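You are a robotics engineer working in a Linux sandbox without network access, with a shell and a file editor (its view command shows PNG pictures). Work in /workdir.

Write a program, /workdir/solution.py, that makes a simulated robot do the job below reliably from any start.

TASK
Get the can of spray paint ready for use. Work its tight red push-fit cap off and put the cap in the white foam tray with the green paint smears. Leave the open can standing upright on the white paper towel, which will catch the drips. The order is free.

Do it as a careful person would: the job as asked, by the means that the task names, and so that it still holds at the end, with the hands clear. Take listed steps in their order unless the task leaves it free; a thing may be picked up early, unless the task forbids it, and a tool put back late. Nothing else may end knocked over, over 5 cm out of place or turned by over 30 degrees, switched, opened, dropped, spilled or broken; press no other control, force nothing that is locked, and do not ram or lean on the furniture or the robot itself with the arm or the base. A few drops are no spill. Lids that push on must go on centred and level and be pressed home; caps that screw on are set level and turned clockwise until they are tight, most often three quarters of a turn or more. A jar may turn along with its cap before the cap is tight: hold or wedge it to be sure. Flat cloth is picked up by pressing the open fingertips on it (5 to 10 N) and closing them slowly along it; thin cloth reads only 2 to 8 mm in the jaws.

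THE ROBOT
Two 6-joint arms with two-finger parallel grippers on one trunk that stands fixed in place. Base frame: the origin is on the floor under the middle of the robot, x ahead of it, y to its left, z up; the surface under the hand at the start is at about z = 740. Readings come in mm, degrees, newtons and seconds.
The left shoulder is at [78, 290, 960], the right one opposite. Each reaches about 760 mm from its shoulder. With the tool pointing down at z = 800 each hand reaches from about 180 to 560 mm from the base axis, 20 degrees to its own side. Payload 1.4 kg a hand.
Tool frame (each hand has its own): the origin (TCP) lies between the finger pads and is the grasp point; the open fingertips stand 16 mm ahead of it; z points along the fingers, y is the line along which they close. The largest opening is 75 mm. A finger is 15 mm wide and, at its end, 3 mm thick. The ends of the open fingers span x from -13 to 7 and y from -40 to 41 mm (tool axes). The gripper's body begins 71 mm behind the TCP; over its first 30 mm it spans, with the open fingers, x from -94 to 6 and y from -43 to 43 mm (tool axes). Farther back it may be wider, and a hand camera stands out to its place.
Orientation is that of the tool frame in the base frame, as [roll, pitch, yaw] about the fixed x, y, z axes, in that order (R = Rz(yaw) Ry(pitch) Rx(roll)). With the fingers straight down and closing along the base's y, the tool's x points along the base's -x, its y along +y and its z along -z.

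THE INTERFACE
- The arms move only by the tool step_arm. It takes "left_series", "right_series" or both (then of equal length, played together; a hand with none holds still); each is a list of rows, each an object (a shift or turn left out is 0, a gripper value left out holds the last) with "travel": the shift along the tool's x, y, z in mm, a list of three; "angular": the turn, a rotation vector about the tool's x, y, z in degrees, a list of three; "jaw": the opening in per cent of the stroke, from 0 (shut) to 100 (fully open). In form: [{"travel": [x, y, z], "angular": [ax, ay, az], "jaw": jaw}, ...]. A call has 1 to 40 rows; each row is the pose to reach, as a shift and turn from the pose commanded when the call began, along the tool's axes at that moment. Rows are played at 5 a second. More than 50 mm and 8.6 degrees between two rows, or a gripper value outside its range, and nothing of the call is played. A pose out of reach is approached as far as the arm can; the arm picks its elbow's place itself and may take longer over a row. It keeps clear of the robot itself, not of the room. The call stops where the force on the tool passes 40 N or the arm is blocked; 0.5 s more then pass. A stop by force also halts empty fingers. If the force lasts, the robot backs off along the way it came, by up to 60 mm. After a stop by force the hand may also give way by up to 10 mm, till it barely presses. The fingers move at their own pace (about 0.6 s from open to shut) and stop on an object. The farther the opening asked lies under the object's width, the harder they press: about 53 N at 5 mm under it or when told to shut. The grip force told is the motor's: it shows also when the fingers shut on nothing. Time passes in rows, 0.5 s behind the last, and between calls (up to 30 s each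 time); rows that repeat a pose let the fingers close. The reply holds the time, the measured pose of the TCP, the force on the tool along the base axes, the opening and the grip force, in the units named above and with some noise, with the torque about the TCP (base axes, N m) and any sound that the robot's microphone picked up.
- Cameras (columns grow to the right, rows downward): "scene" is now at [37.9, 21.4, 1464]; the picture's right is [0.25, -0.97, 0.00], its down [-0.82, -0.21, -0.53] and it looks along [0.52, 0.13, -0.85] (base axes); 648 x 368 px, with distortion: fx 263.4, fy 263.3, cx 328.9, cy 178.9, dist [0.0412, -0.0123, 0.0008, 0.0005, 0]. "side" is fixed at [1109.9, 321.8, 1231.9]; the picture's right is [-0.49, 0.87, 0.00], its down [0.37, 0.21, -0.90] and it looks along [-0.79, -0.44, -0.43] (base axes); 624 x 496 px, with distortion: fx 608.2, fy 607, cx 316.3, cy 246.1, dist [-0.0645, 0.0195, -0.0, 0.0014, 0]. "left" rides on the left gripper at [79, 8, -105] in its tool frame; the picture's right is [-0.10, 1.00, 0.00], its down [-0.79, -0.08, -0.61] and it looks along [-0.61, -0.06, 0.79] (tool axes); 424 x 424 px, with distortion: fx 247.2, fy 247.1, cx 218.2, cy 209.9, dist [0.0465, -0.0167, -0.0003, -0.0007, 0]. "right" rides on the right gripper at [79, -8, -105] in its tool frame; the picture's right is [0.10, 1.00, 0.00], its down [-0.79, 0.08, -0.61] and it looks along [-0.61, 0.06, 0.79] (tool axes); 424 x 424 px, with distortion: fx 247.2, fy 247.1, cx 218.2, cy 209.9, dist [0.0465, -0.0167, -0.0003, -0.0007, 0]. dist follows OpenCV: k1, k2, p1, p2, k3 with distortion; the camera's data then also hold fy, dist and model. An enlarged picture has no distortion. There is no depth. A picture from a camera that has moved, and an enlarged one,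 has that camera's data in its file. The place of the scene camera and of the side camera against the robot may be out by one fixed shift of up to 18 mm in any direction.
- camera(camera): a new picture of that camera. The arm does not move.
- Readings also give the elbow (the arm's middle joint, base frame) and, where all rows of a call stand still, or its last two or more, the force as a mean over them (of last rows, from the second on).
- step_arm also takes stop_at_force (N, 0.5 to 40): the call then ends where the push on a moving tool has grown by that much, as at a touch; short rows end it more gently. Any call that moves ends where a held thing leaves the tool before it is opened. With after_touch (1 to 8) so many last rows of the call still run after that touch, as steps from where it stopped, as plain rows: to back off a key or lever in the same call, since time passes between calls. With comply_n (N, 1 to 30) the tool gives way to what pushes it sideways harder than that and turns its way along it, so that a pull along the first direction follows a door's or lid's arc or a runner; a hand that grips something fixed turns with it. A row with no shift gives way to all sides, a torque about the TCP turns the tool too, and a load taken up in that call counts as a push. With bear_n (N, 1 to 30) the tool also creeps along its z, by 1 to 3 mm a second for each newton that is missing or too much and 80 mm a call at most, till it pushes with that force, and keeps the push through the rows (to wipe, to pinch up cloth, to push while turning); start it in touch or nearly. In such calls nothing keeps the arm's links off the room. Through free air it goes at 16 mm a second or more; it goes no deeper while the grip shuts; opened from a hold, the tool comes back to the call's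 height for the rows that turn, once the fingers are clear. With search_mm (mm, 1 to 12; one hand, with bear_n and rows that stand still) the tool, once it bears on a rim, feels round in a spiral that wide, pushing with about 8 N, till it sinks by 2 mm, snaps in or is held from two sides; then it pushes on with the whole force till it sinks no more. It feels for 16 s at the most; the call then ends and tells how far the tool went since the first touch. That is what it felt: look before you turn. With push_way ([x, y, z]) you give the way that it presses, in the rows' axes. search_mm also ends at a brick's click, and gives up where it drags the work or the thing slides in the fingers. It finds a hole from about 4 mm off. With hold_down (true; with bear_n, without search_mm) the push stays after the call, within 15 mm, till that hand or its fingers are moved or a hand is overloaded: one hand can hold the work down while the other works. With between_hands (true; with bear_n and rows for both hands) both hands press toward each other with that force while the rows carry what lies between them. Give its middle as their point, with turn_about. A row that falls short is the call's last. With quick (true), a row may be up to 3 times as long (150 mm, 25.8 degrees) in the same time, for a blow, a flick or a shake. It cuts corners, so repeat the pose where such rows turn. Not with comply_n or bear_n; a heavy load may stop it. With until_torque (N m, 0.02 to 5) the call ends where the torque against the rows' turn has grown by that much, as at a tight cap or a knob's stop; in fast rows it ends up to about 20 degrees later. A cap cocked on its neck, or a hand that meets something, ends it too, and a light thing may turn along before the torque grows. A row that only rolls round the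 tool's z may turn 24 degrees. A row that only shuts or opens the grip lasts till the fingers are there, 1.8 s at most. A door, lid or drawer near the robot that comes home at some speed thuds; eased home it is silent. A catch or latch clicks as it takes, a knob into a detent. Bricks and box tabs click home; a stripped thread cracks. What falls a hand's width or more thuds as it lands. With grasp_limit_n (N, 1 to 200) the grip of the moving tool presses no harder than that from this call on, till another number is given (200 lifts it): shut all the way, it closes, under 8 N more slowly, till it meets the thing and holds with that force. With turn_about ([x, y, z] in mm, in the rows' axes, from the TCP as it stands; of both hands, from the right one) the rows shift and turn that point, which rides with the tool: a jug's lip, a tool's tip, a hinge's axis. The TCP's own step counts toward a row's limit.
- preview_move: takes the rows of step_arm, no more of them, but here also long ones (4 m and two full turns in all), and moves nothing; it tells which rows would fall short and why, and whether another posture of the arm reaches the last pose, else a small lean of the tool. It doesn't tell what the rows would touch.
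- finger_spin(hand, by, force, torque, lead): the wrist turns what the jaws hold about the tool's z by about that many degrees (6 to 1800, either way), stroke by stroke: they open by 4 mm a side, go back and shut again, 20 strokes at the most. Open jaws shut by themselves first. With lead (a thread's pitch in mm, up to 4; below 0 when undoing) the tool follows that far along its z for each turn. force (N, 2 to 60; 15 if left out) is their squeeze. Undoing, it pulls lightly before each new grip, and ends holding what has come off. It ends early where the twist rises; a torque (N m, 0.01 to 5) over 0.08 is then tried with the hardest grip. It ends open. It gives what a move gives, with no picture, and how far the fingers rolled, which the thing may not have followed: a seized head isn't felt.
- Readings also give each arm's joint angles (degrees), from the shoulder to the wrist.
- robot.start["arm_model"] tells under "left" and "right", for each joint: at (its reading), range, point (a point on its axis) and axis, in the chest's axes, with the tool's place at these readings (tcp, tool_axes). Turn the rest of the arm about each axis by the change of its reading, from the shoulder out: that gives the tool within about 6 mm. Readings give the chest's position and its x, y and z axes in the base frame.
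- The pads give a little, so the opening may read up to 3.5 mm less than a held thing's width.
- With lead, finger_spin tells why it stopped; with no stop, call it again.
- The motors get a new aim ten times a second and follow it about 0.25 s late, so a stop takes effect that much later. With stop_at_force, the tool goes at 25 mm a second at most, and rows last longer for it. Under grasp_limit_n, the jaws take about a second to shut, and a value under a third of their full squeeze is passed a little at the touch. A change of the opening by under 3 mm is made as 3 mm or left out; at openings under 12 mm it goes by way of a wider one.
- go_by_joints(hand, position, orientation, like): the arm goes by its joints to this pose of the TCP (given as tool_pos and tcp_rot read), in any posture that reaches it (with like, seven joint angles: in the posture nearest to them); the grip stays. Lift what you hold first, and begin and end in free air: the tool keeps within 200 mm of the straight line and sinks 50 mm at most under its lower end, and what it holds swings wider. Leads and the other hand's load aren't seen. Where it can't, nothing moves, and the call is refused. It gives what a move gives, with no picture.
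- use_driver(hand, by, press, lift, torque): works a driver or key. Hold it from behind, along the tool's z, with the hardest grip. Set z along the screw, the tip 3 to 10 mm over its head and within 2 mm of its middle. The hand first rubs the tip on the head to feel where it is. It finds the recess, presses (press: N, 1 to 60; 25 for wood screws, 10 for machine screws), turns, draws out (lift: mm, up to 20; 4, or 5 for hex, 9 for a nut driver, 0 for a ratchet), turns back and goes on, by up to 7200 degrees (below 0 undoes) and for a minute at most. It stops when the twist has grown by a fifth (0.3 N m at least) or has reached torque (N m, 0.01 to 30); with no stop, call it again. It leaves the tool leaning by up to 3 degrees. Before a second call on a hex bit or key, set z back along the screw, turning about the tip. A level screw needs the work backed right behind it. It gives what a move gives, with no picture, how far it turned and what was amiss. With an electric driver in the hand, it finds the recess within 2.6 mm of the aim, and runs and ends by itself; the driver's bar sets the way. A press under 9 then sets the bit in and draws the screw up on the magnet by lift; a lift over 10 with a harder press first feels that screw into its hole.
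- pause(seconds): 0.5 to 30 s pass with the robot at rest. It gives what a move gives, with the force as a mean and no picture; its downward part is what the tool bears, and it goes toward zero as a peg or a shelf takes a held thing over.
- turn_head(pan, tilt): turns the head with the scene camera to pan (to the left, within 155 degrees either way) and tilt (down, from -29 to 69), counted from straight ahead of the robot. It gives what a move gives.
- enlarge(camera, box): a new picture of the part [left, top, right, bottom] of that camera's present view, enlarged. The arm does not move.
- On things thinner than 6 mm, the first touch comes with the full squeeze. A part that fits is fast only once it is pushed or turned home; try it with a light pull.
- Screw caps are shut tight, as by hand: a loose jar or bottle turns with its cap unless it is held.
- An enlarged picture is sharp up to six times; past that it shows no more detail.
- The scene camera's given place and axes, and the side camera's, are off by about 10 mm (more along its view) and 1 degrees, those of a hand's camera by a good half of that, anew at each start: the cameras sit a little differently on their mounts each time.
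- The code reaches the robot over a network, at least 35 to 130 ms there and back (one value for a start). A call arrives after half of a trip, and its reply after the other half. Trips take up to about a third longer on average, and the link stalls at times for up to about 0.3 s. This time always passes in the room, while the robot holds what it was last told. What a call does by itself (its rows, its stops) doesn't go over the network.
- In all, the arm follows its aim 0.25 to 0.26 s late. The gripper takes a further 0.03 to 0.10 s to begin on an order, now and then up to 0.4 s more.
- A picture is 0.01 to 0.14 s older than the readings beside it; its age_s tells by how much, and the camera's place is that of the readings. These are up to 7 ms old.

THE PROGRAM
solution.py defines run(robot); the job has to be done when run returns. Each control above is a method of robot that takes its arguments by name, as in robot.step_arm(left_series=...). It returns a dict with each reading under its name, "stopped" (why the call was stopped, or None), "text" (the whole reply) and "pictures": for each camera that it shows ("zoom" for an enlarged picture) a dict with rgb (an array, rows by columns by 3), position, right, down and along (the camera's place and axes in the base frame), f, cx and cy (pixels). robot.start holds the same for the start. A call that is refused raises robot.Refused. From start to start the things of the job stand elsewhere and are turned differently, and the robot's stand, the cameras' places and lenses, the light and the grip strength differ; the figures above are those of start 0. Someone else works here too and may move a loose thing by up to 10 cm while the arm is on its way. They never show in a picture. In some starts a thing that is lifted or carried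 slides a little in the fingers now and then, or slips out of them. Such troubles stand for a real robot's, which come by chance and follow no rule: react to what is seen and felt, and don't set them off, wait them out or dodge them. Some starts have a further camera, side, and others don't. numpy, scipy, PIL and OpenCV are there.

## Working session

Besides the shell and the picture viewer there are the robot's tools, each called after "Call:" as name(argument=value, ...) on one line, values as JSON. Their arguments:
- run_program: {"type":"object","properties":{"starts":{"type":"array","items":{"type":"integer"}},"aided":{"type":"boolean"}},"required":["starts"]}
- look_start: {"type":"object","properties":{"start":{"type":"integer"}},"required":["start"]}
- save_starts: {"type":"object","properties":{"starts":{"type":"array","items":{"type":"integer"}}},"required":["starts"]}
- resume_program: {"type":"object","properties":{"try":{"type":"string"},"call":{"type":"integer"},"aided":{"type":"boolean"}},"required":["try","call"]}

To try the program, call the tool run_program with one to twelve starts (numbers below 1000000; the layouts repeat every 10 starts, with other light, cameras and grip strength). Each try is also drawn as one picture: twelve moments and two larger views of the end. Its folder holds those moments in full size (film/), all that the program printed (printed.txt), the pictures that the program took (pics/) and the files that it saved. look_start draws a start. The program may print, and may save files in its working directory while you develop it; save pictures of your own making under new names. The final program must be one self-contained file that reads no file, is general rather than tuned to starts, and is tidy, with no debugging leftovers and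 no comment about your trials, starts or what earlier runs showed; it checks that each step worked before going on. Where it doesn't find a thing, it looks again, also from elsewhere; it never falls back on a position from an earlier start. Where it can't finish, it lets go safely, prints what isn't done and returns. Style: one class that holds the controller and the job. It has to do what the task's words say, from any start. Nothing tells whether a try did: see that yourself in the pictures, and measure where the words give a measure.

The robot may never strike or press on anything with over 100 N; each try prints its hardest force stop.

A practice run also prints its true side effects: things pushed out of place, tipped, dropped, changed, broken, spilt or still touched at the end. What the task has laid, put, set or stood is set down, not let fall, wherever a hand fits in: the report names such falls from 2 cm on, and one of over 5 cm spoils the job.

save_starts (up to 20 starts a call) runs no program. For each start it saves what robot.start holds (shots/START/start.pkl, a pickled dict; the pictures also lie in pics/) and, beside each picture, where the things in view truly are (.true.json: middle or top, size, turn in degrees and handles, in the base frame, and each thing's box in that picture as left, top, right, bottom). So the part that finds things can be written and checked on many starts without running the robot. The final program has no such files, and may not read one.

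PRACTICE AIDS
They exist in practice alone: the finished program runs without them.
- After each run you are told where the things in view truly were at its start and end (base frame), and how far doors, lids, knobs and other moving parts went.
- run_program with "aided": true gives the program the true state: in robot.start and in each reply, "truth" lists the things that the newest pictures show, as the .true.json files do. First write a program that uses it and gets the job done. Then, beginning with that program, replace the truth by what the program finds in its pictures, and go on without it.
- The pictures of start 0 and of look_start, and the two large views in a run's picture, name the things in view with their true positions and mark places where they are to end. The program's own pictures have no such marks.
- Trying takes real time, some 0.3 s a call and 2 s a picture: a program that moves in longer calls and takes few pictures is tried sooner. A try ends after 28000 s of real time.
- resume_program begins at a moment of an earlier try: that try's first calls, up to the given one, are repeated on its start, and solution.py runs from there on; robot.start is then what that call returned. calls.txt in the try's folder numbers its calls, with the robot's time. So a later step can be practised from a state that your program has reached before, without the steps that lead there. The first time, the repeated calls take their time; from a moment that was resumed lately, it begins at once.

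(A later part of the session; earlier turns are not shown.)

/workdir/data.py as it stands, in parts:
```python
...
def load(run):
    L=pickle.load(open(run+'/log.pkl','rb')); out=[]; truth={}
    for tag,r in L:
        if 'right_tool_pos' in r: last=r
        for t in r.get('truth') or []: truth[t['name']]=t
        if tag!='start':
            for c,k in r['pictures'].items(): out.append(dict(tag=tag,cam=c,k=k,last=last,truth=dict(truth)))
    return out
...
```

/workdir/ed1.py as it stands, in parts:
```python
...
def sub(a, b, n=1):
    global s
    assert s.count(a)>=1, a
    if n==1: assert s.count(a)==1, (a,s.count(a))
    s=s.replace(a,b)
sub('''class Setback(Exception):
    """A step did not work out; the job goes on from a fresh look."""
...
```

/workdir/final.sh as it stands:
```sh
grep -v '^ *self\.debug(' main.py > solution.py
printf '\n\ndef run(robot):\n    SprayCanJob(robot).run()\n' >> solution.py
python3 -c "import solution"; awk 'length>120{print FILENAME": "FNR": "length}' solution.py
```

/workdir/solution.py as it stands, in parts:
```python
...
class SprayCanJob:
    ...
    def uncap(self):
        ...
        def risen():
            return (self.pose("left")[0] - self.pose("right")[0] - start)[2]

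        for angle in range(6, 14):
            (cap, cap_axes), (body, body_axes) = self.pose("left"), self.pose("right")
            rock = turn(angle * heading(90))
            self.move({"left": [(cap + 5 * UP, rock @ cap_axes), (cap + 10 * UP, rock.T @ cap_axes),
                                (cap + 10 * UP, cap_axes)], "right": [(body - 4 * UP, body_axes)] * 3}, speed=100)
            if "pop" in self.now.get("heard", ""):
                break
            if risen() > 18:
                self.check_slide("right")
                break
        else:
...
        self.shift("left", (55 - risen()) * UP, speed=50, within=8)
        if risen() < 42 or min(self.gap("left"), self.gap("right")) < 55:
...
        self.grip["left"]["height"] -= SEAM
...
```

```bash
cd /workdir; cat > ed3.py <<'EOF'
exec(open('ed1.py').read().split("sub('''class Setback")[0])
sub('''            if "pop" in self.now.get("heard", ""):
                break
''','''            if self.now.get("heard", "").endswith("pop"):
                break
''')
open(F,'w').write(s)
EOF
python3 ed3.py; sh final.sh; python3 smoke.py runs/029_start36 25; python3 - <<'EOF'
import pickle
L=pickle.load(open('/workdir/runs/033_start41/log.pkl','rb'))
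print([(t,r['heard']) for t,r in L if 'heard' in r])
EOF
sed -n '/taking and setting down/,$p' solution.py
```

```text
undefined attrs: set()
undefined names: set()
played 71 of 143
[('uncap', 'pop')]
    # ---------------------------------------------------------------- taking and setting down

    def park(self, hand):
        """Open a hand, back it away from whatever it stood at and put it out of the scene camera's way."""
        if hand in self.parked:
            return
        if self.load[hand]:
            self.set_down(hand)
        if self.gap(hand) < 73:
            self.set_jaw(hand, 100)
        position, axes = self.pose(hand)
        if hand in self.low:
            back = -axes[:, 2] * [1, 1, 0] + UP * max(-axes[2, 2], 0.55)
            self.move({hand: [(position + 100 * unit(back), axes)]}, speed=70)
            self.low.discard(hand)
            position = self.pose(hand)[0]
        if position[2] < 980:
            self.move({hand: [(np.r_[position[:2], 1000], axes)]})
        self.move({hand: [(np.array([280, 430 * SIDE[hand], 1030]), tool_axes(20 * SIDE[hand], 80))]})
        self.parked.add(hand)

    def calibrate(self, hand):
        for _ in range(3):
            mount, quality = self.fit_mount(hand, self.picture(hand))
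            if quality > 0.7:
                self.mount[hand] = mount
                return
            position, axes = self.pose(hand)
            self.go(hand, position, axes @ turn([0, 0, 20]))

    def take(self, hand, thing, azimuth, pitch, height):
        """Close in on the can or the cap under the hand camera's guidance, and grip it height mm over its foot."""
        foot, axis = thing["foot"], thing["axis"]
        far = (210, 110, 25 - pitch) if pitch < 30 else (160, 70, -6)
        for back, up, nod in (far, (130, 55, 0), (85, 25, 0), (50, 13, 0)):
            axes = tool_axes(azimuth, pitch + nod, axis)
            look = foot + (height + up) * axis - back * np.cross(axes[:, 1], axis)
            out = (look - BASE[hand]) * [1, 1, 0]
            look += max(270 - np.linalg.norm(out), 0) * unit(out)
            self.follow(hand, [(look, axes)], speed=150 if back > 150 else 70)
            self.low.add(hand)
            view = self.hand_view(hand, self.picture(hand))
            spread, lean = ((50, 45, 45), 9) if back > 150 else ((35, 25, 30), 6) if back > 100 else ((16, 14, 16), 4)
            foot, axis, quality = self.fit_can(view, foot, axis, thing["part"], spread, lean)
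            if quality < 0.64:
                raise RuntimeError(f"the {hand} camera has lost sight of the {NAMES[thing['part']]}")
        axes = tool_axes(azimuth, pitch, axis)
        goal = foot + height * axis
        self.go(hand, goal - 28 * np.cross(axes[:, 1], axis) + 6 * axis, axes, speed=40)
        self.go(hand, goal, axes, speed=40, within=4.5)
        # A loose cap is thin and gives in a hard grip.
        loose = thing["part"] == "cap"
        self.set_jaw(hand, 0, grasp_limit_n=20 if loose else 200)
        if not (50 if loose else 58) < self.gap(hand) < 69:
            raise RuntimeError(f"the {hand} hand has missed its grip")
        self.setbacks = 0
        self.grip[hand] = {"height": height, "pitch": pitch, "azimuth": azimuth, "goal": goal, "place": thing["foot"]}
        aslant = abs(azimuth - azimuth_of(foot - BASE[hand]))
        if aslant < self.bias.get(hand, {}).get("aslant", 180) + 10:
            self.bias[hand] = {"aslant": aslant, "shift": goal - height * UP - thing["foot"],
                               "plumb": turn(-azimuth * UP) @ axis}

    def label(self, hand):
        """How red the held can's near side is, by mm of height (rows) and by angle."""
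        z, angle = np.meshgrid(np.arange(-80.0, 39), np.radians(np.arange(-40, 41, 2)), indexing="ij")
        points = np.dstack([-RADIUS * np.cos(angle), RADIUS * np.sin(angle), z])
        points = points @ tool_axes(0, self.grip[hand]["pitch"])
        view = self.hand_view(hand, self.picture(hand))
        rgb = sample(view["rgb"], self.project(view, self.from_tool(hand, points)))
        return rgb[..., 0] / (rgb.sum(2) + 15)

    def note_label(self, hand):
        self.grip[hand].update(label=self.label(hand)[70:-4], slid=0)

    def check_slide(self, hand):
        grip = self.grip[hand]
        match = cv2.matchTemplate(self.label(hand), grip["label"], cv2.TM_CCOEFF_NORMED)[:, 0]
        grip["slid"] = max(70 - match.argmax(), 0)
        if grip["slid"] > 9 or match.max() < 0.45:
            raise RuntimeError(f"the can has slid in the {hand} hand")

    def plumb_axes(self, hand):
        """The tool axes that hold the load upright."""
        grip = self.grip[hand]
        return tool_axes(grip["azimuth"], grip["pitch"], turn(grip["azimuth"] * UP) @ self.bias[hand]["plumb"])

    @staticmethod
    def against_sag(hand, position, axes, sag):
        """The pose to command so that a hand that sags by so many mm under the can comes to this one."""
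        out = unit((position - BASE[hand]) * [1, 1, 0])
        return position + sag * UP + 14 * out, turn(9 * np.cross(out, UP)) @ axes

    def over(self, hand, place, clear):
        """The pose that holds the load upright, clear mm over a place that the scene camera has given."""
        grip = self.grip[hand]
        grip.update(place=place, azimuth=azimuth_of(place - BASE[hand]),
                    goal=place + self.bias[hand]["shift"] + (grip["height"] + clear) * UP)
        return grip["goal"], self.plumb_axes(hand)

    def carry_cap(self, hand, place, clear=45):
        """Carry the cap level to just over a place, at least clear mm over the table on the way."""
        position, axes = self.pose(hand)
        goal, plumb = self.over(hand, place, 45)
        z = max(goal[2] + clear - 45, position[2])
        rise = [(np.r_[position[:2], z], axes)] if z > position[2] + 15 else []
        self.follow(hand, rise + [(np.r_[goal[:2], z], plumb), (goal, plumb)], speed=90)

    def hop(self, hand, place, aloft):
        """Bring the can just over a place close by, and tell whether it hangs there.
        The move ends downward, where the arm lags least."""
        position, axes = self.pose(hand)
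        goal, plumb = self.over(hand, place, HOVER + 1.4 * self.grip[hand]["slid"])
        if aloft:
            path = [(np.r_[position[:2], goal[2] + 20], axes), (goal + 25 * UP, plumb), (goal, plumb)]
        else:
            sag = 0.11 * apart(position, BASE[hand])
            path = [self.against_sag(hand, position, axes, sag), self.against_sag(hand, position, axes, sag + HOVER),
                    self.against_sag(hand, goal, plumb, 70), self.against_sag(hand, goal, plumb, 43)]
        stopped = self.move({hand: path}, speed=70)
        self.check_load(hand)
        self.check_slide(hand)
        # An arm that counts as blocked under its load lets the can sink to the table, and has to lift it again.
        if stopped and "blocked" not in stopped:
            raise RuntimeError(f"the {hand} hand was stopped: {stopped}")
        return not stopped

    def carry_can(self, hand, place):
        """Carry the can low and in short legs, so that a slip is noticed at once and the can doesn't fall far."""
        self.note_label(hand)
        self.load[hand] = "can"
        start, aloft = self.grip[hand]["place"], False
        for station in np.linspace(start, place, int(apart(start, place) / 50) + 2):
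            aloft = self.hop(hand, station, aloft)
        self.set_down(hand)

    def set_down(self, hand):
        """Lower the load until the hand stops following and the table has taken its weight, and let go."""
        z = self.pose(hand)[0][2]
        x, y, _ = self.grip[hand]["goal"]
        light = self.load[hand] == "cap"
        weight = 10 if light else 26 - max(self.grip[hand]["slid"] - HOVER, 0)
        lag, followed = 0.0, False
        for _ in range(30):
            stopped = self.move({hand: [(np.array([x, y, z - 10]), self.plumb_axes(hand))]}, speed=50)
            sunk, z = z - self.pose(hand)[0][2], self.pose(hand)[0][2]
            lag = 0.0 if sunk > 5 else lag + 10 - sunk
            followed = followed or sunk > 5
            if stopped or lag > weight + (0 if followed else 10):
                break
        if light:
            position, axes = self.pose(hand)
            self.move({hand: [(position + min(lag, 14) * UP, axes)]}, speed=50)
        self.set_jaw(hand, 100)
        self.load[hand] = None

    # ---------------------------------------------------------------- the steps of the job

    def move_can(self, place):
        can = self.found("can")
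        reach = {hand: max(apart(can["foot"], base), apart(place, base)) for hand, base in BASE.items()}
        hand = "right" if self.load["left"] or reach["right"] < max(755, reach["left"]) else "left"
        pitch = np.interp(apart(can["foot"], BASE[hand]), [440, 520, 700, 750], [24, 14, 14, 8])
        self.take(hand, can, azimuth_of(can["foot"] - BASE[hand]), pitch, 108)
        self.carry_can(hand, place)

    def uncap(self):
        """Hold the can on the table with the right hand, and rock the cap up and off with the left."""
        can = self.found("can")
        self.take("right", can, 90, 14, 100)
        self.take("left", can, -90, 48, 178)
        self.note_label("right")
        start = self.pose("left")[0] - self.pose("right")[0]

        def risen():
            return (self.pose("left")[0] - self.pose("right")[0] - start)[2]

        for angle in range(6, 14):
            (cap, cap_axes), (body, body_axes) = self.pose("left"), self.pose("right")
            rock = turn(angle * heading(90))
            self.move({"left": [(cap + 5 * UP, rock @ cap_axes), (cap + 10 * UP, rock.T @ cap_axes),
                                (cap + 10 * UP, cap_axes)], "right": [(body - 4 * UP, body_axes)] * 3}, speed=100)
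            if self.now.get("heard", "").endswith("pop"):
                break
            if risen() > 18:
                self.check_slide("right")
                break
        else:
            raise RuntimeError("the cap has not come off")
        self.shift("left", (55 - risen()) * UP, speed=50, within=8)
        if risen() < 42 or min(self.gap("left"), self.gap("right")) < 55:
            raise RuntimeError("the cap is not clear of the can")
        self.grip["left"]["height"] -= SEAM
        self.load["left"] = "cap"
        self.carry_cap("left", can["foot"] + [60, 105, 0])
        self.carry_can("right", self.towel_place())

    def towel_place(self):
        """The towel's middle, or a little nearer where that is at the end of the right arm's reach."""
        towel = self.found("towel")
        away = towel["middle"] - BASE["right"]
        along = towel["axes"][0] * np.sign(towel["axes"][0] @ away)
        return towel["middle"] - along * np.clip(np.linalg.norm(away) - 720, 0, 30)

    def move_cap(self):
        cap, tray = self.found("cap"), self.found("tray")["middle"]
        reach = {hand: apart(cap["foot"], base) for hand, base in BASE.items()}
        hand = min(BASE, key=lambda hand: abs(reach[hand] - 520) + max(330 - apart(tray, BASE[hand]), 0))
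        pitch = np.interp(reach[hand], [350, 450, 630, 680], [65, 48, 48, 40])
        self.take(hand, cap, azimuth_of(cap["foot"] - BASE[hand]), pitch, 31)
        self.load[hand] = "cap"
        self.put_cap(hand)

    def put_cap(self, hand):
        tray = self.found("tray")["middle"]
        way = np.linspace(self.pose(hand)[0], tray, 20)
        can_near = not self.sees("can") or apart(way, self.seen["can"]["foot"]).min() < 130
        self.carry_cap(hand, tray, 220 if can_near else 45)
        self.set_down(hand)

    def stands_on(self, name, support, slack):
        """Whether the last survey showed a thing within slack mm (along, across) of the middle of its support."""
        if not self.sees(name, support):
            return False
        support = self.seen[support]
        return np.all(np.abs(support["axes"] @ (self.seen[name]["foot"] - support["middle"])) < slack)

    def can_is_open(self):
        return self.sees("can") and self.seen["can"]["part"] == "open"

    def can_on_towel(self):
        return self.stands_on("can", "towel", [55, 30])

    def cap_holder(self):
        return next((hand for hand in BASE if self.load[hand] == "cap"), None)

    def cap_in_tray(self):
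        return not self.cap_holder() and self.stands_on("cap", "tray", [60, 33])

    def next_step(self):
        """Look, and do what is due next; True when all is done."""
        for hand in BASE:
            self.check_load(hand)
            if self.load[hand] != "cap":
                self.park(hand)
        self.survey()
        holder = self.cap_holder()
        if holder and (self.can_on_towel() or not self.sees("can", "towel")
                       or apart(self.pose(holder)[0], self.seen["can"]["foot"]) < 80):
            self.put_cap(holder)
        elif not (holder or self.can_is_open()):
            spot = self.work_spot()
            if apart(spot, self.seen["can"]["foot"]) > 10:
                self.move_can(spot)
            else:
                self.uncap()
        elif not self.can_on_towel():
            self.move_can(self.towel_place())
        elif not self.cap_in_tray():
            self.move_cap()
        else:
            return True
        return False

    def attempt(self, step, *arguments):
        """What a step gives, or None where it met a setback."""
        try:
            return step(*arguments)
        except (RuntimeError, ValueError, cv2.error, self.robot.Refused) as setback:
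            print(f"Setback: {setback}")
            self.setbacks += 1
            return None

    def give_up(self):
        """Put down what the hands hold, take them clear and tell what is not done."""
        for hand in BASE:
            if self.load[hand] == "cap" and self.sees("tray"):
                self.attempt(self.put_cap, hand)
            self.attempt(self.park, hand)
        self.attempt(self.survey)
        goals = {"the cap is not seen to be off": self.can_is_open(),
                 "the can is not seen upright on the towel": self.can_on_towel(),
                 "the cap is not seen in the tray": self.cap_in_tray()}
        undone = [text for text, met in goals.items() if not met]
        print("Not done: " + "; ".join(undone) if undone else "Done.")

    def run(self):
        for hand in BASE:
            self.attempt(self.park, hand)
            self.attempt(self.calibrate, hand)
        for _ in range(36):
            if self.attempt(self.next_step):
                print("Done.")
                return
            if self.setbacks > 6:
                break
        self.give_up()


def run(robot):
    SprayCanJob(robot).run()
```

Call:
run_program(starts=[100,101,102,103,104,105,106,107,108,109])

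```text
start 100: the program ran to its end; ended at 182 s after 114 calls; force stops 0; side effects: none; picture: runs/038_start100/film.png
truly, at the start (base frame, mm): spray can middle [713.0, 68.0, 830.0], turned 29.0 degrees; white foam tray middle [387.0, -101.0, 751.0], turned -128.0 degrees; stained paper towel middle [729.0, -88.0, 742.0], its own corners [[756.0, 14.0, 741.0], [625.0, -101.0, 741.0], [704.0, -191.0, 741.0], [835.0, -75.0, 741.0]], 100% lying open; black spare pickup middle [494.0, -330.0, 749.0], turned -159.0 degrees; mint spare pickup middle [511.0, -242.0, 749.0], turned -141.0 degrees; soldering iron lead middle [373.0, -465.0, 748.0]; cream spare pickup middle [584.0, -239.0, 749.0], turned -118.0 degrees; temperature dial middle [520.0, -492.0, 777.0], turned to 135.0 degrees (shut 0.0, open 270.0); soldering station power button middle [487.0, -534.0, 804.0], slid to -0.0 (shut 0.0, open 2.0); coil tester middle [631.0, -376.0, 758.0], turned -135.0 degrees; tester power button middle [623.0, -421.0, 776.0], slid to -0.0 (shut 0.0, open 2.0); soldering station middle [554.0, -554.0, 789.0], turned -135.0 degrees; 9 V cell middle [679.0, -424.0, 773.0], turned -135.0 degrees; potentiometer in its wooden jig middle [269.0, -651.0, 755.0], turned -149.0 degrees; rinsing glass middle [764.0, -438.0, 786.0], turned -135.0 degrees
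truly, at the end (base frame, mm): spray can middle [727.0, -81.0, 830.0], turned -34.0 degrees; white foam tray middle [390.0, -105.0, 751.0], turned -127.0 degrees; stained paper towel middle [729.0, -88.0, 741.0], its own corners [[755.0, 16.0, 741.0], [624.0, -101.0, 746.0], [704.0, -191.0, 741.0], [835.0, -75.0, 741.0]], 100% lying open; soldering iron lead middle [373.0, -465.0, 748.0]; soldering station power button middle [487.0, -534.0, 804.0], slid to -0.0 (shut 0.0, open 2.0); soldering iron middle [425.0, -651.0, 778.0], turned -135.0 degrees; temperature dial middle [520.0, -492.0, 777.0], turned to 135.0 degrees (shut 0.0, open 270.0); potentiometer in its wooden jig middle [269.0, -651.0, 755.0], turned -149.0 degrees; black spare pickup middle [494.0, -330.0, 749.0], turned -159.0 degrees; soldering station middle [554.0, -554.0, 789.0], turned -135.0 degrees; soldering iron stand middle [430.0, -656.0, 768.0], turned -135.0 degrees; mint spare pickup middle [511.0, -242.0, 749.0], turned -141.0 degrees; bottle cap middle [251.0, -767.0, 803.0], turned -110.0 degrees; lid middle [392.0, -101.0, 770.0], turned 76.0 degrees; tester power button middle [623.0, -421.0, 776.0], slid to -0.0 (shut 0.0, open 2.0); green paint dropper bottle middle [251.0, -767.0, 774.0], turned -110.0 degrees
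truly, parts that move: temperature dial turns from 0 (shut) to 270 (open) degrees: 135 at the start, 135 to 135 on the way, 135 at the end; soldering station power button slides from 0 (shut) to 2 (open) mm: -0 at the start, -0 to -0 on the way, -0 at the end; tester power button slides from 0 (shut) to 2 (open) mm: -0 at the start, -0 to -0 on the way, -0 at the end
Done.

start 101: the program ran to its end; ended at 175 s after 107 calls; force stops 0; side effects: none; picture: runs/038_start101/film.png
truly, at the start (base frame, mm): spray can middle [553.0, 120.0, 830.0], turned 101.0 degrees; white foam tray middle [305.0, -135.0, 751.0], turned 135.0 degrees; stained paper towel middle [659.0, -88.0, 742.0], its own corners [[685.0, 14.0, 741.0], [554.0, -101.0, 741.0], [633.0, -191.0, 741.0], [764.0, -75.0, 741.0]], 100% lying open; lid middle [553.0, 120.0, 913.0], turned 101.0 degrees; mint spare pickup middle [440.0, -242.0, 749.0], turned -141.0 degrees; black spare pickup middle [423.0, -330.0, 749.0], turned -159.0 degrees; cream spare pickup middle [514.0, -239.0, 749.0], turned -118.0 degrees
truly, at the end (base frame, mm): spray can middle [655.0, -86.0, 830.0], turned 31.0 degrees; white foam tray middle [308.0, -143.0, 751.0], turned 135.0 degrees; stained paper towel middle [660.0, -87.0, 741.0], its own corners [[686.0, 16.0, 741.0], [555.0, -100.0, 746.0], [635.0, -190.0, 741.0], [766.0, -75.0, 741.0]], 100% lying open; soldering station power button middle [417.0, -534.0, 804.0], slid to -0.0 (shut 0.0, open 2.0); soldering iron lead middle [302.0, -465.0, 748.0]; temperature dial middle [450.0, -492.0, 777.0], turned to 135.0 degrees (shut 0.0, open 270.0); soldering iron middle [354.0, -651.0, 778.0], turned -135.0 degrees; black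 spare pickup middle [423.0, -330.0, 749.0], turned -159.0 degrees; soldering station middle [484.0, -554.0, 789.0], turned -135.0 degrees; potentiometer in its wooden jig middle [198.0, -651.0, 755.0], turned -149.0 degrees; soldering iron stand middle [359.0, -656.0, 768.0], turned -135.0 degrees; mint spare pickup middle [440.0, -242.0, 749.0], turned -141.0 degrees; tester power button middle [552.0, -421.0, 776.0], slid to -0.0 (shut 0.0, open 2.0); lid middle [305.0, -142.0, 770.0], turned 129.0 degrees; coil tester middle [560.0, -376.0, 758.0], turned -135.0 degrees; cream spare pickup middle [514.0, -239.0, 749.0], turned -118.0 degrees
truly, parts that move: soldering station power button slides from 0 (shut) to 2 (open) mm: -0 at the start, -0 to -0 on the way, -0 at the end; temperature dial turns from 0 (shut) to 270 (open) degrees: 135 at the start, 135 to 135 on the way, 135 at the end; tester power button slides from 0 (shut) to 2 (open) mm: -0 at the start, -0 to -0 on the way, -0 at the end
Done.

start 102: the program ran to its end; ended at 170 s after 106 calls; force stops 0; side effects: none; picture: runs/038_start102/film.png
truly, at the start (base frame, mm): spray can middle [516.0, 10.0, 830.0], turned -175.0 degrees; white foam tray middle [342.0, -161.0, 751.0], turned 42.0 degrees; stained paper towel middle [659.0, -88.0, 742.0], its own corners [[685.0, 14.0, 741.0], [554.0, -101.0, 741.0], [633.0, -191.0, 741.0], [764.0, -75.0, 741.0]], 100% lying open; lid middle [516.0, 10.0, 913.0], turned -175.0 degrees; mint spare pickup middle [440.0, -242.0, 749.0], turned -141.0 degrees; black spare pickup middle [423.0, -330.0, 749.0], turned -159.0 degrees; cream spare pickup middle [514.0, -239.0, 749.0], turned -118.0 degrees
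truly, at the end (base frame, mm): spray can middle [664.0, -77.0, 830.0], turned 119.0 degrees; white foam tray middle [347.0, -169.0, 751.0], turned 42.0 degrees; stained paper towel middle [659.0, -87.0, 741.0], its own corners [[685.0, 16.0, 741.0], [554.0, -101.0, 745.0], [634.0, -191.0, 741.0], [765.0, -75.0, 741.0]], 100% lying open; soldering station power button middle [417.0, -534.0, 804.0], slid to -0.0 (shut 0.0, open 2.0); soldering iron lead middle [302.0, -465.0, 748.0]; temperature dial middle [450.0, -492.0, 777.0], turned to 135.0 degrees (shut 0.0, open 270.0); black spare pickup middle [423.0, -330.0, 749.0], turned -159.0 degrees; soldering iron middle [354.0, -651.0, 778.0], turned -135.0 degrees; soldering station middle [484.0, -554.0, 789.0], turned -135.0 degrees; potentiometer in its wooden jig middle [198.0, -651.0, 755.0], turned -149.0 degrees; mint spare pickup middle [440.0, -242.0, 749.0], turned -141.0 degrees; lid middle [352.0, -165.0, 770.0], turned -140.0 degrees; tester power button middle [552.0, -421.0, 776.0], slid to -0.0 (shut 0.0, open 2.0); soldering iron stand middle [359.0, -656.0, 768.0], turned -135.0 degrees; coil tester middle [560.0, -376.0, 758.0], turned -135.0 degrees; cream spare pickup middle [514.0, -239.0, 749.0], turned -118.0 degrees
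truly, parts that move: soldering station power button slides from 0 (shut) to 2 (open) mm: -0 at the start, -0 to -0 on the way, -0 at the end; temperature dial turns from 0 (shut) to 270 (open) degrees: 135 at the start, 135 to 135 on the way, 135 at the end; tester power button slides from 0 (shut) to 2 (open) mm: -0 at the start, -0 to -0 on the way, -0 at the end
Done.

start 103: the program ran to its end; ended at 175 s after 114 calls; force stops 0; side effects: none; picture: runs/038_start103/film.png
truly, at the start (base frame, mm): spray can middle [501.0, 233.0, 830.0], turned 48.0 degrees; white foam tray middle [330.0, -3.0, 751.0], turned -122.0 degrees; stained paper towel middle [659.0, -17.0, 742.0], its own corners [[685.0, 85.0, 741.0], [554.0, -31.0, 741.0], [633.0, -120.0, 741.0], [764.0, -5.0, 741.0]], 100% lying open; black spare pickup middle [423.0, -259.0, 749.0], turned -159.0 degrees; temperature dial middle [450.0, -421.0, 777.0], turned to 135.0 degrees (shut 0.0, open 270.0); soldering station power button middle [417.0, -463.0, 804.0], slid to -0.0 (shut 0.0, open 2.0); mint spare pickup middle [440.0, -171.0, 749.0], turned -141.0 degrees; soldering iron lead middle [302.0, -395.0, 748.0]; tester power button middle [552.0, -350.0, 776.0], slid to -0.0 (shut 0.0, open 2.0); coil tester middle [560.0, -305.0, 758.0], turned -135.0 degrees; cream spare pickup middle [514.0, -168.0, 749.0], turned -118.0 degrees; soldering station middle [484.0, -484.0, 789.0], turned -135.0 degrees; lid middle [501.0, 233.0, 913.0], turned 48.0 degrees; 9 V cell middle [608.0, -354.0, 773.0], turned -135.0 degrees; soldering iron middle [354.0, -581.0, 778.0], turned -135.0 degrees; soldering iron stand middle [359.0, -585.0, 768.0], turned -135.0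 degrees
truly, at the end (base frame, mm): spray can middle [664.0, -13.0, 830.0], turned -34.0 degrees; white foam tray middle [333.0, -6.0, 751.0], turned -122.0 degrees; stained paper towel middle [658.0, -17.0, 741.0], its own corners [[684.0, 86.0, 741.0], [553.0, -30.0, 745.0], [633.0, -120.0, 741.0], [764.0, -5.0, 741.0]], 100% lying open; soldering station power button middle [417.0, -463.0, 804.0], slid to -0.0 (shut 0.0, open 2.0); soldering iron lead middle [302.0, -395.0, 748.0]; soldering iron middle [354.0, -581.0, 778.0], turned -135.0 degrees; temperature dial middle [450.0, -421.0, 777.0], turned to 135.0 degrees (shut 0.0, open 270.0); soldering station middle [484.0, -484.0, 789.0], turned -135.0 degrees; potentiometer in its wooden jig middle [198.0, -580.0, 755.0], turned -149.0 degrees; soldering iron stand middle [359.0, -585.0, 768.0], turned -135.0 degrees; black spare pickup middle [423.0, -259.0, 749.0], turned -159.0 degrees; bottle cap middle [180.0, -697.0, 803.0], turned -110.0 degrees; tester power button middle [552.0, -350.0, 776.0], slid to -0.0 (shut 0.0, open 2.0); reel of solder middle [314.0, -686.0, 760.0], turned -124.0 degrees; green paint dropper bottle middle [180.0, -697.0, 774.0], turned -110.0 degrees; solder reel stand middle [329.0, -697.0, 761.0], turned -124.0 degrees
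truly, parts that move: temperature dial turns from 0 (shut) to 270 (open) degrees: 135 at the start, 135 to 135 on the way, 135 at the end; soldering station power button slides from 0 (shut) to 2 (open) mm: -0 at the start, -0 to -0 on the way, -0 at the end; tester power button slides from 0 (shut) to 2 (open) mm: -0 at the start, -0 to -0 on the way, -0 at the end
Done.

start 104: the program ran to its end; ended at 179 s after 109 calls; force stops 0; side effects: none; picture: runs/038_start104/film.png
truly, at the start (base frame, mm): spray can middle [600.0, 28.0, 830.0], turned 40.0 degrees; white foam tray middle [313.0, -161.0, 751.0], turned -144.0 degrees; stained paper towel middle [694.0, -123.0, 742.0], its own corners [[721.0, -21.0, 741.0], [589.0, -137.0, 741.0], [669.0, -226.0, 741.0], [800.0, -110.0, 741.0]], 100% lying open; lid middle [600.0, 28.0, 913.0], turned 40.0 degrees; mint spare pickup middle [476.0, -277.0, 749.0], turned -141.0 degrees; black spare pickup middle [459.0, -365.0, 749.0], turned -159.0 degrees; cream spare pickup middle [549.0, -274.0, 749.0], turned -118.0 degrees
truly, at the end (base frame, mm): spray can middle [692.0, -121.0, 830.0], turned -27.0 degrees; white foam tray middle [317.0, -169.0, 751.0], turned -144.0 degrees; stained paper towel middle [694.0, -123.0, 741.0], its own corners [[719.0, -21.0, 741.0], [588.0, -137.0, 746.0], [669.0, -227.0, 741.0], [799.0, -111.0, 741.0]], 100% lying open; soldering iron lead middle [338.0, -501.0, 748.0]; soldering station power button middle [452.0, -569.0, 804.0], slid to -0.0 (shut 0.0, open 2.0); temperature dial middle [485.0, -527.0, 777.0], turned to 135.0 degrees (shut 0.0, open 270.0); black spare pickup middle [459.0, -365.0, 749.0], turned -159.0 degrees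; soldering iron middle [390.0, -687.0, 778.0], turned -135.0 degrees; lid middle [313.0, -168.0, 770.0], turned 75.0 degrees; soldering station middle [519.0, -590.0, 789.0], turned -135.0 degrees; potentiometer in its wooden jig middle [233.0, -686.0, 755.0], turned -149.0 degrees; mint spare pickup middle [476.0, -277.0, 749.0], turned -141.0 degrees; soldering iron stand middle [394.0, -691.0, 768.0], turned -135.0 degrees; tester power button middle [588.0, -456.0, 776.0], slid to -0.0 (shut 0.0, open 2.0); coil tester middle [595.0, -411.0, 758.0], turned -135.0 degrees; cream spare pickup middle [549.0, -274.0, 749.0], turned -118.0 degrees
truly, parts that move: soldering station power button slides from 0 (shut) to 2 (open) mm: -0 at the start, -0 to -0 on the way, -0 at the end; temperature dial turns from 0 (shut) to 270 (open) degrees: 135 at the start, 135 to 135 on the way, 135 at the end; tester power button slides from 0 (shut) to 2 (open) mm: -0 at the start, -0 to -0 on the way, -0 at the end
Done.

start 105: the program ran to its end; ended at 209 s after 128 calls; force stops 0; side effects: none; picture: runs/038_start105/film.png
truly, at the start (base frame, mm): spray can middle [600.0, 175.0, 830.0], turned -92.0 degrees; white foam tray middle [330.0, -116.0, 751.0], turned 141.0 degrees; stained paper towel middle [659.0, -88.0, 742.0], its own corners [[685.0, 14.0, 741.0], [554.0, -101.0, 741.0], [633.0, -191.0, 741.0], [764.0, -75.0, 741.0]], 100% lying open; black spare pickup middle [423.0, -330.0, 749.0], turned -159.0 degrees; mint spare pickup middle [440.0, -242.0, 749.0], turned -141.0 degrees; cream spare pickup middle [514.0, -239.0, 749.0], turned -118.0 degrees; coil tester middle [560.0, -376.0, 758.0], turned -135.0 degrees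; tester power button middle [552.0, -421.0, 776.0], slid to -0.0 (shut 0.0, open 2.0); temperature dial middle [450.0, -492.0, 777.0], turned to 135.0 degrees (shut 0.0, open 270.0); soldering iron lead middle [302.0, -465.0, 748.0]; soldering station power button middle [417.0, -534.0, 804.0], slid to -0.0 (shut 0.0, open 2.0); soldering station middle [484.0, -554.0, 789.0], turned -135.0 degrees; lid middle [600.0, 175.0, 913.0], turned -92.0 degrees; rinsing glass middle [693.0, -438.0, 786.0], turned -135.0 degrees; tablet middle [798.0, -220.0, 780.0], turned -154.0 degrees; potentiometer in its wooden jig middle [198.0, -651.0, 755.0], turned -149.0 degrees
truly, at the end (base frame, mm): spray can middle [667.0, -82.0, 830.0], turned -152.0 degrees; white foam tray middle [334.0, -123.0, 751.0], turned 141.0 degrees; stained paper towel middle [659.0, -88.0, 741.0], its own corners [[684.0, 15.0, 741.0], [553.0, -101.0, 744.0], [633.0, -191.0, 741.0], [765.0, -75.0, 741.0]], 100% lying open; soldering station power button middle [417.0, -534.0, 804.0], slid to -0.0 (shut 0.0, open 2.0); soldering iron lead middle [302.0, -465.0, 748.0]; temperature dial middle [450.0, -492.0, 777.0], turned to 135.0 degrees (shut 0.0, open 270.0); soldering iron middle [354.0, -651.0, 778.0], turned -135.0 degrees; black spare pickup middle [423.0, -330.0, 749.0], turned -159.0 degrees; soldering station middle [484.0, -554.0, 789.0], turned -135.0 degrees; potentiometer in its wooden jig middle [198.0, -651.0, 755.0], turned -149.0 degrees; soldering iron stand middle [359.0, -656.0, 768.0], turned -135.0 degrees; mint spare pickup middle [440.0, -242.0, 749.0], turned -141.0 degrees; tester power button middle [552.0, -421.0, 776.0], slid to -0.0 (shut 0.0, open 2.0); coil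 tester middle [560.0, -376.0, 758.0], turned -135.0 degrees; lid middle [336.0, -123.0, 770.0], turned -44.0 degrees; cream spare pickup middle [514.0, -239.0, 749.0], turned -118.0 degrees
truly, parts that move: tester power button slides from 0 (shut) to 2 (open) mm: -0 at the start, -0 to -0 on the way, -0 at the end; temperature dial turns from 0 (shut) to 270 (open) degrees: 135 at the start, 135 to 135 on the way, 135 at the end; soldering station power button slides from 0 (shut) to 2 (open) mm: -0 at the start, -0 to -0 on the way, -0 at the end
Setback: the can has slid in the right hand
Setback: the can has slid in the right hand
Done.

start 106: the program ran to its end; ended at 173 s after 106 calls; force stops 0; side effects: none; picture: runs/038_start106/film.png
truly, at the start (base frame, mm): spray can middle [434.0, 119.0, 830.0], turned -129.0 degrees; white foam tray middle [307.0, -102.0, 751.0], turned -100.0 degrees; stained paper towel middle [659.0, -88.0, 742.0], its own corners [[685.0, 14.0, 741.0], [554.0, -101.0, 741.0], [633.0, -191.0, 741.0], [764.0, -75.0, 741.0]], 100% lying open; lid middle [434.0, 119.0, 913.0], turned -129.0 degrees; mint spare pickup middle [440.0, -242.0, 749.0], turned -141.0 degrees; black spare pickup middle [423.0, -330.0, 749.0], turned -159.0 degrees; cream spare pickup middle [514.0, -239.0, 749.0], turned -118.0 degrees
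truly, at the end (base frame, mm): spray can middle [656.0, -89.0, 830.0], turned 151.0 degrees; white foam tray middle [311.0, -109.0, 751.0], turned -100.0 degrees; stained paper towel middle [659.0, -87.0, 741.0], its own corners [[683.0, 16.0, 742.0], [554.0, -101.0, 745.0], [635.0, -191.0, 741.0], [765.0, -74.0, 741.0]], 100% lying open; soldering station power button middle [417.0, -534.0, 804.0], slid to -0.0 (shut 0.0, open 2.0); soldering iron lead middle [302.0, -465.0, 748.0]; temperature dial middle [450.0, -492.0, 777.0], turned to 135.0 degrees (shut 0.0, open 270.0); soldering iron middle [354.0, -651.0, 778.0], turned -135.0 degrees; black spare pickup middle [423.0, -330.0, 749.0], turned -159.0 degrees; soldering station middle [484.0, -554.0, 789.0], turned -135.0 degrees; potentiometer in its wooden jig middle [198.0, -651.0, 755.0], turned -149.0 degrees; soldering iron stand middle [359.0, -656.0, 768.0], turned -135.0 degrees; tester power button middle [552.0, -421.0, 776.0], slid to -0.0 (shut 0.0, open 2.0); mint spare pickup middle [440.0, -242.0, 749.0], turned -141.0 degrees; coil tester middle [560.0, -376.0, 758.0], turned -135.0 degrees; cream spare pickup middle [514.0, -239.0, 749.0], turned -118.0 degrees; lid middle [296.0, -104.0, 770.0], turned -110.0 degrees
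truly, parts that move: soldering station power button slides from 0 (shut) to 2 (open) mm: -0 at the start, -0 to -0 on the way, -0 at the end; temperature dial turns from 0 (shut) to 270 (open) degrees: 135 at the start, 135 to 135 on the way, 135 at the end; tester power button slides from 0 (shut) to 2 (open) mm: -0 at the start, -0 to -0 on the way, -0 at the end
Done.

start 107: the program ran to its end; ended at 177 s after 109 calls; force stops 0; side effects: none; picture: runs/038_start107/film.png
truly, at the start (base frame, mm): spray can middle [564.0, 149.0, 830.0], turned -93.0 degrees; white foam tray middle [387.0, -60.0, 751.0], turned 52.0 degrees; stained paper towel middle [765.0, -52.0, 742.0], its own corners [[791.0, 50.0, 741.0], [660.0, -66.0, 741.0], [740.0, -156.0, 741.0], [870.0, -40.0, 741.0]], 100% lying open; soldering iron lead middle [408.0, -430.0, 748.0]; black spare pickup middle [529.0, -294.0, 749.0], turned -159.0 degrees; mint spare pickup middle [546.0, -206.0, 749.0], turned -141.0 degrees; temperature dial middle [556.0, -457.0, 777.0], turned to 135.0 degrees (shut 0.0, open 270.0); soldering station power button middle [523.0, -499.0, 804.0], slid to -0.0 (shut 0.0, open 2.0); cream spare pickup middle [620.0, -204.0, 749.0], turned -118.0 degrees; coil tester middle [666.0, -341.0, 758.0], turned -135.0 degrees; tester power button middle [658.0, -385.0, 776.0], slid to -0.0 (shut 0.0, open 2.0); lid middle [564.0, 149.0, 913.0], turned -93.0 degrees; soldering station middle [590.0, -519.0, 789.0], turned -135.0 degrees; soldering iron middle [460.0, -616.0, 778.0], turned -135.0 degrees; 9 V cell middle [714.0, -389.0, 773.0], turned -135.0 degrees; soldering iron stand middle [465.0, -620.0, 768.0], turned -135.0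 degrees
truly, at the end (base frame, mm): spray can middle [747.0, -60.0, 830.0], turned -165.0 degrees; white foam tray middle [390.0, -64.0, 751.0], turned 53.0 degrees; stained paper towel middle [764.0, -52.0, 741.0], its own corners [[790.0, 50.0, 741.0], [659.0, -65.0, 746.0], [740.0, -156.0, 741.0], [870.0, -40.0, 741.0]], 100% lying open; soldering iron lead middle [408.0, -430.0, 748.0]; potentiometer in its wooden jig middle [304.0, -615.0, 755.0], turned -149.0 degrees; soldering station power button middle [523.0, -499.0, 804.0], slid to -0.0 (shut 0.0, open 2.0); soldering iron middle [460.0, -616.0, 778.0], turned -135.0 degrees; bottle cap middle [286.0, -732.0, 803.0], turned -110.0 degrees; temperature dial middle [556.0, -457.0, 777.0], turned to 135.0 degrees (shut 0.0, open 270.0); soldering iron stand middle [465.0, -620.0, 768.0], turned -135.0 degrees; green paint dropper bottle middle [286.0, -732.0, 774.0], turned -110.0 degrees; black spare pickup middle [529.0, -294.0, 749.0], turned -159.0 degrees; soldering station middle [590.0, -519.0, 789.0], turned -135.0 degrees; paint sample board middle [141.0, -686.0, 746.0], turned -126.0 degrees; red paint dropper bottle middle [223.0, -760.0, 774.0], turned -175.0 degrees; reel of solder middle [420.0, -722.0, 760.0], turned -124.0 degrees
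truly, parts that move: temperature dial turns from 0 (shut) to 270 (open) degrees: 135 at the start, 135 to 135 on the way, 135 at the end; soldering station power button slides from 0 (shut) to 2 (open) mm: -0 at the start, -0 to -0 on the way, -0 at the end; tester power button slides from 0 (shut) to 2 (open) mm: -0 at the start, -0 to -0 on the way, -0 at the end
Done.

start 108: the program ran to its end; ended at 172 s after 109 calls; force stops 0; side effects: none; picture: runs/038_start108/film.png
truly, at the start (base frame, mm): spray can middle [607.0, 23.0, 830.0], turned -113.0 degrees; white foam tray middle [344.0, -102.0, 751.0], turned 55.0 degrees; stained paper towel middle [694.0, -123.0, 742.0], its own corners [[721.0, -21.0, 741.0], [589.0, -137.0, 741.0], [669.0, -226.0, 741.0], [800.0, -110.0, 741.0]], 100% lying open; lid middle [607.0, 23.0, 913.0], turned -113.0 degrees; mint spare pickup middle [476.0, -277.0, 749.0], turned -141.0 degrees; black spare pickup middle [459.0, -365.0, 749.0], turned -159.0 degrees; cream spare pickup middle [549.0, -274.0, 749.0], turned -118.0 degrees
truly, at the end (base frame, mm): spray can middle [694.0, -112.0, 830.0], turned -173.0 degrees; white foam tray middle [349.0, -109.0, 751.0], turned 56.0 degrees; stained paper towel middle [692.0, -123.0, 742.0], its own corners [[719.0, -21.0, 741.0], [587.0, -134.0, 742.0], [666.0, -225.0, 743.0], [798.0, -112.0, 742.0]], 100% lying open; soldering iron lead middle [338.0, -501.0, 748.0]; soldering station power button middle [452.0, -569.0, 804.0], slid to -0.0 (shut 0.0, open 2.0); black spare pickup middle [459.0, -365.0, 749.0], turned -159.0 degrees; temperature dial middle [485.0, -527.0, 777.0], turned to 135.0 degrees (shut 0.0, open 270.0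); soldering iron middle [390.0, -687.0, 778.0], turned -135.0 degrees; mint spare pickup middle [476.0, -277.0, 749.0], turned -141.0 degrees; soldering station middle [519.0, -590.0, 789.0], turned -135.0 degrees; potentiometer in its wooden jig middle [233.0, -686.0, 755.0], turned -149.0 degrees; tester power button middle [588.0, -456.0, 776.0], slid to -0.0 (shut 0.0, open 2.0); soldering iron stand middle [394.0, -691.0, 768.0], turned -135.0 degrees; coil tester middle [595.0, -411.0, 758.0], turned -135.0 degrees; lid middle [346.0, -103.0, 770.0], turned -70.0 degrees; cream spare pickup middle [549.0, -274.0, 749.0], turned -118.0 degrees
truly, parts that move: soldering station power button slides from 0 (shut) to 2 (open) mm: -0 at the start, -0 to -0 on the way, -0 at the end; temperature dial turns from 0 (shut) to 270 (open) degrees: 135 at the start, 135 to 135 on the way, 135 at the end; tester power button slides from 0 (shut) to 2 (open) mm: -0 at the start, -0 to -0 on the way, -0 at the end
Done.

start 109: the program ran to its end; ended at 216 s after 133 calls; force stops 0; side effects: none; picture: runs/038_start109/film.png
truly, at the start (base frame, mm): spray can middle [664.0, 80.0, 830.0], turned 83.0 degrees; white foam tray middle [367.0, -161.0, 751.0], turned 38.0 degrees; stained paper towel middle [729.0, -88.0, 742.0], its own corners [[756.0, 14.0, 741.0], [625.0, -101.0, 741.0], [704.0, -191.0, 741.0], [835.0, -75.0, 741.0]], 100% lying open; black spare pickup middle [494.0, -330.0, 749.0], turned -159.0 degrees; mint spare pickup middle [511.0, -242.0, 749.0], turned -141.0 degrees; soldering iron lead middle [373.0, -465.0, 748.0]; cream spare pickup middle [584.0, -239.0, 749.0], turned -118.0 degrees; temperature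 dial middle [520.0, -492.0, 777.0], turned to 135.0 degrees (shut 0.0, open 270.0); soldering station power button middle [487.0, -534.0, 804.0], slid to -0.0 (shut 0.0, open 2.0); coil tester middle [631.0, -376.0, 758.0], turned -135.0 degrees; tester power button middle [623.0, -421.0, 776.0], slid to -0.0 (shut 0.0, open 2.0); soldering station middle [554.0, -554.0, 789.0], turned -135.0 degrees; 9 V cell middle [679.0, -424.0, 773.0], turned -135.0 degrees; soldering iron middle [425.0, -651.0, 778.0], turned -135.0 degrees; soldering iron stand middle [430.0, -656.0, 768.0], turned -135.0 degrees; lid middle [664.0, 80.0, 913.0], turned 83.0 degrees
truly, at the end (base frame, mm): spray can middle [723.0, -86.0, 830.0], turned 21.0 degrees; white foam tray middle [369.0, -164.0, 751.0], turned 38.0 degrees; stained paper towel middle [729.0, -88.0, 741.0], its own corners [[754.0, 15.0, 741.0], [624.0, -102.0, 745.0], [704.0, -192.0, 741.0], [834.0, -75.0, 741.0]], 100% lying open; soldering iron lead middle [373.0, -465.0, 748.0]; soldering station power button middle [487.0, -534.0, 804.0], slid to -0.0 (shut 0.0, open 2.0); soldering iron middle [425.0, -651.0, 778.0], turned -135.0 degrees; temperature dial middle [520.0, -492.0, 777.0], turned to 135.0 degrees (shut 0.0, open 270.0); potentiometer in its wooden jig middle [269.0, -651.0, 755.0], turned -149.0 degrees; black spare pickup middle [494.0, -330.0, 749.0], turned -159.0 degrees; soldering station middle [554.0, -554.0, 789.0], turned -135.0 degrees; soldering iron stand middle [430.0, -656.0, 768.0], turned -135.0 degrees; lid middle [367.0, -150.0, 770.0], turned 133.0 degrees; bottle cap middle [251.0, -767.0, 803.0], turned -110.0 degrees; mint spare pickup middle [511.0, -242.0, 749.0], turned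 -141.0 degrees; green paint dropper bottle middle [251.0, -767.0, 774.0], turned -110.0 degrees; tester power button middle [623.0, -421.0, 776.0], slid to -0.0 (shut 0.0, open 2.0)
truly, parts that move: temperature dial turns from 0 (shut) to 270 (open) degrees: 135 at the start, 135 to 135 on the way, 135 at the end; soldering station power button slides from 0 (shut) to 2 (open) mm: -0 at the start, -0 to -0 on the way, -0 at the end; tester power button slides from 0 (shut) to 2 (open) mm: -0 at the start, -0 to -0 on the way, -0 at the end
Setback: the can has slid in the right hand
Done.
```

```bash
cd /workdir; cp solution.py solution_v1.py; cat > ends.py <<'EOF'
import sys,glob
from PIL import Image,ImageDraw
runs=sorted(glob.glob('runs/%s_*'%sys.argv[1])); W,H=480,345
o=Image.new('RGB',(4*W,(len(runs)+3)//4*H))
for k,r in enumerate(runs):
    f=sorted(glob.glob(r+'/pics/*_scene.png'))[-1]
    i=Image.open(f).convert('RGB').crop((230,55,470,228)).resize((W,H),Image.LANCZOS); ImageDraw.Draw(i).text((4,4),r[5:],fill='yellow'); o.paste(i,(k%4*W,k//4*H))
o.save('v/a.png')
EOF
python3 ends.py 038
```

```text
(no output)
```

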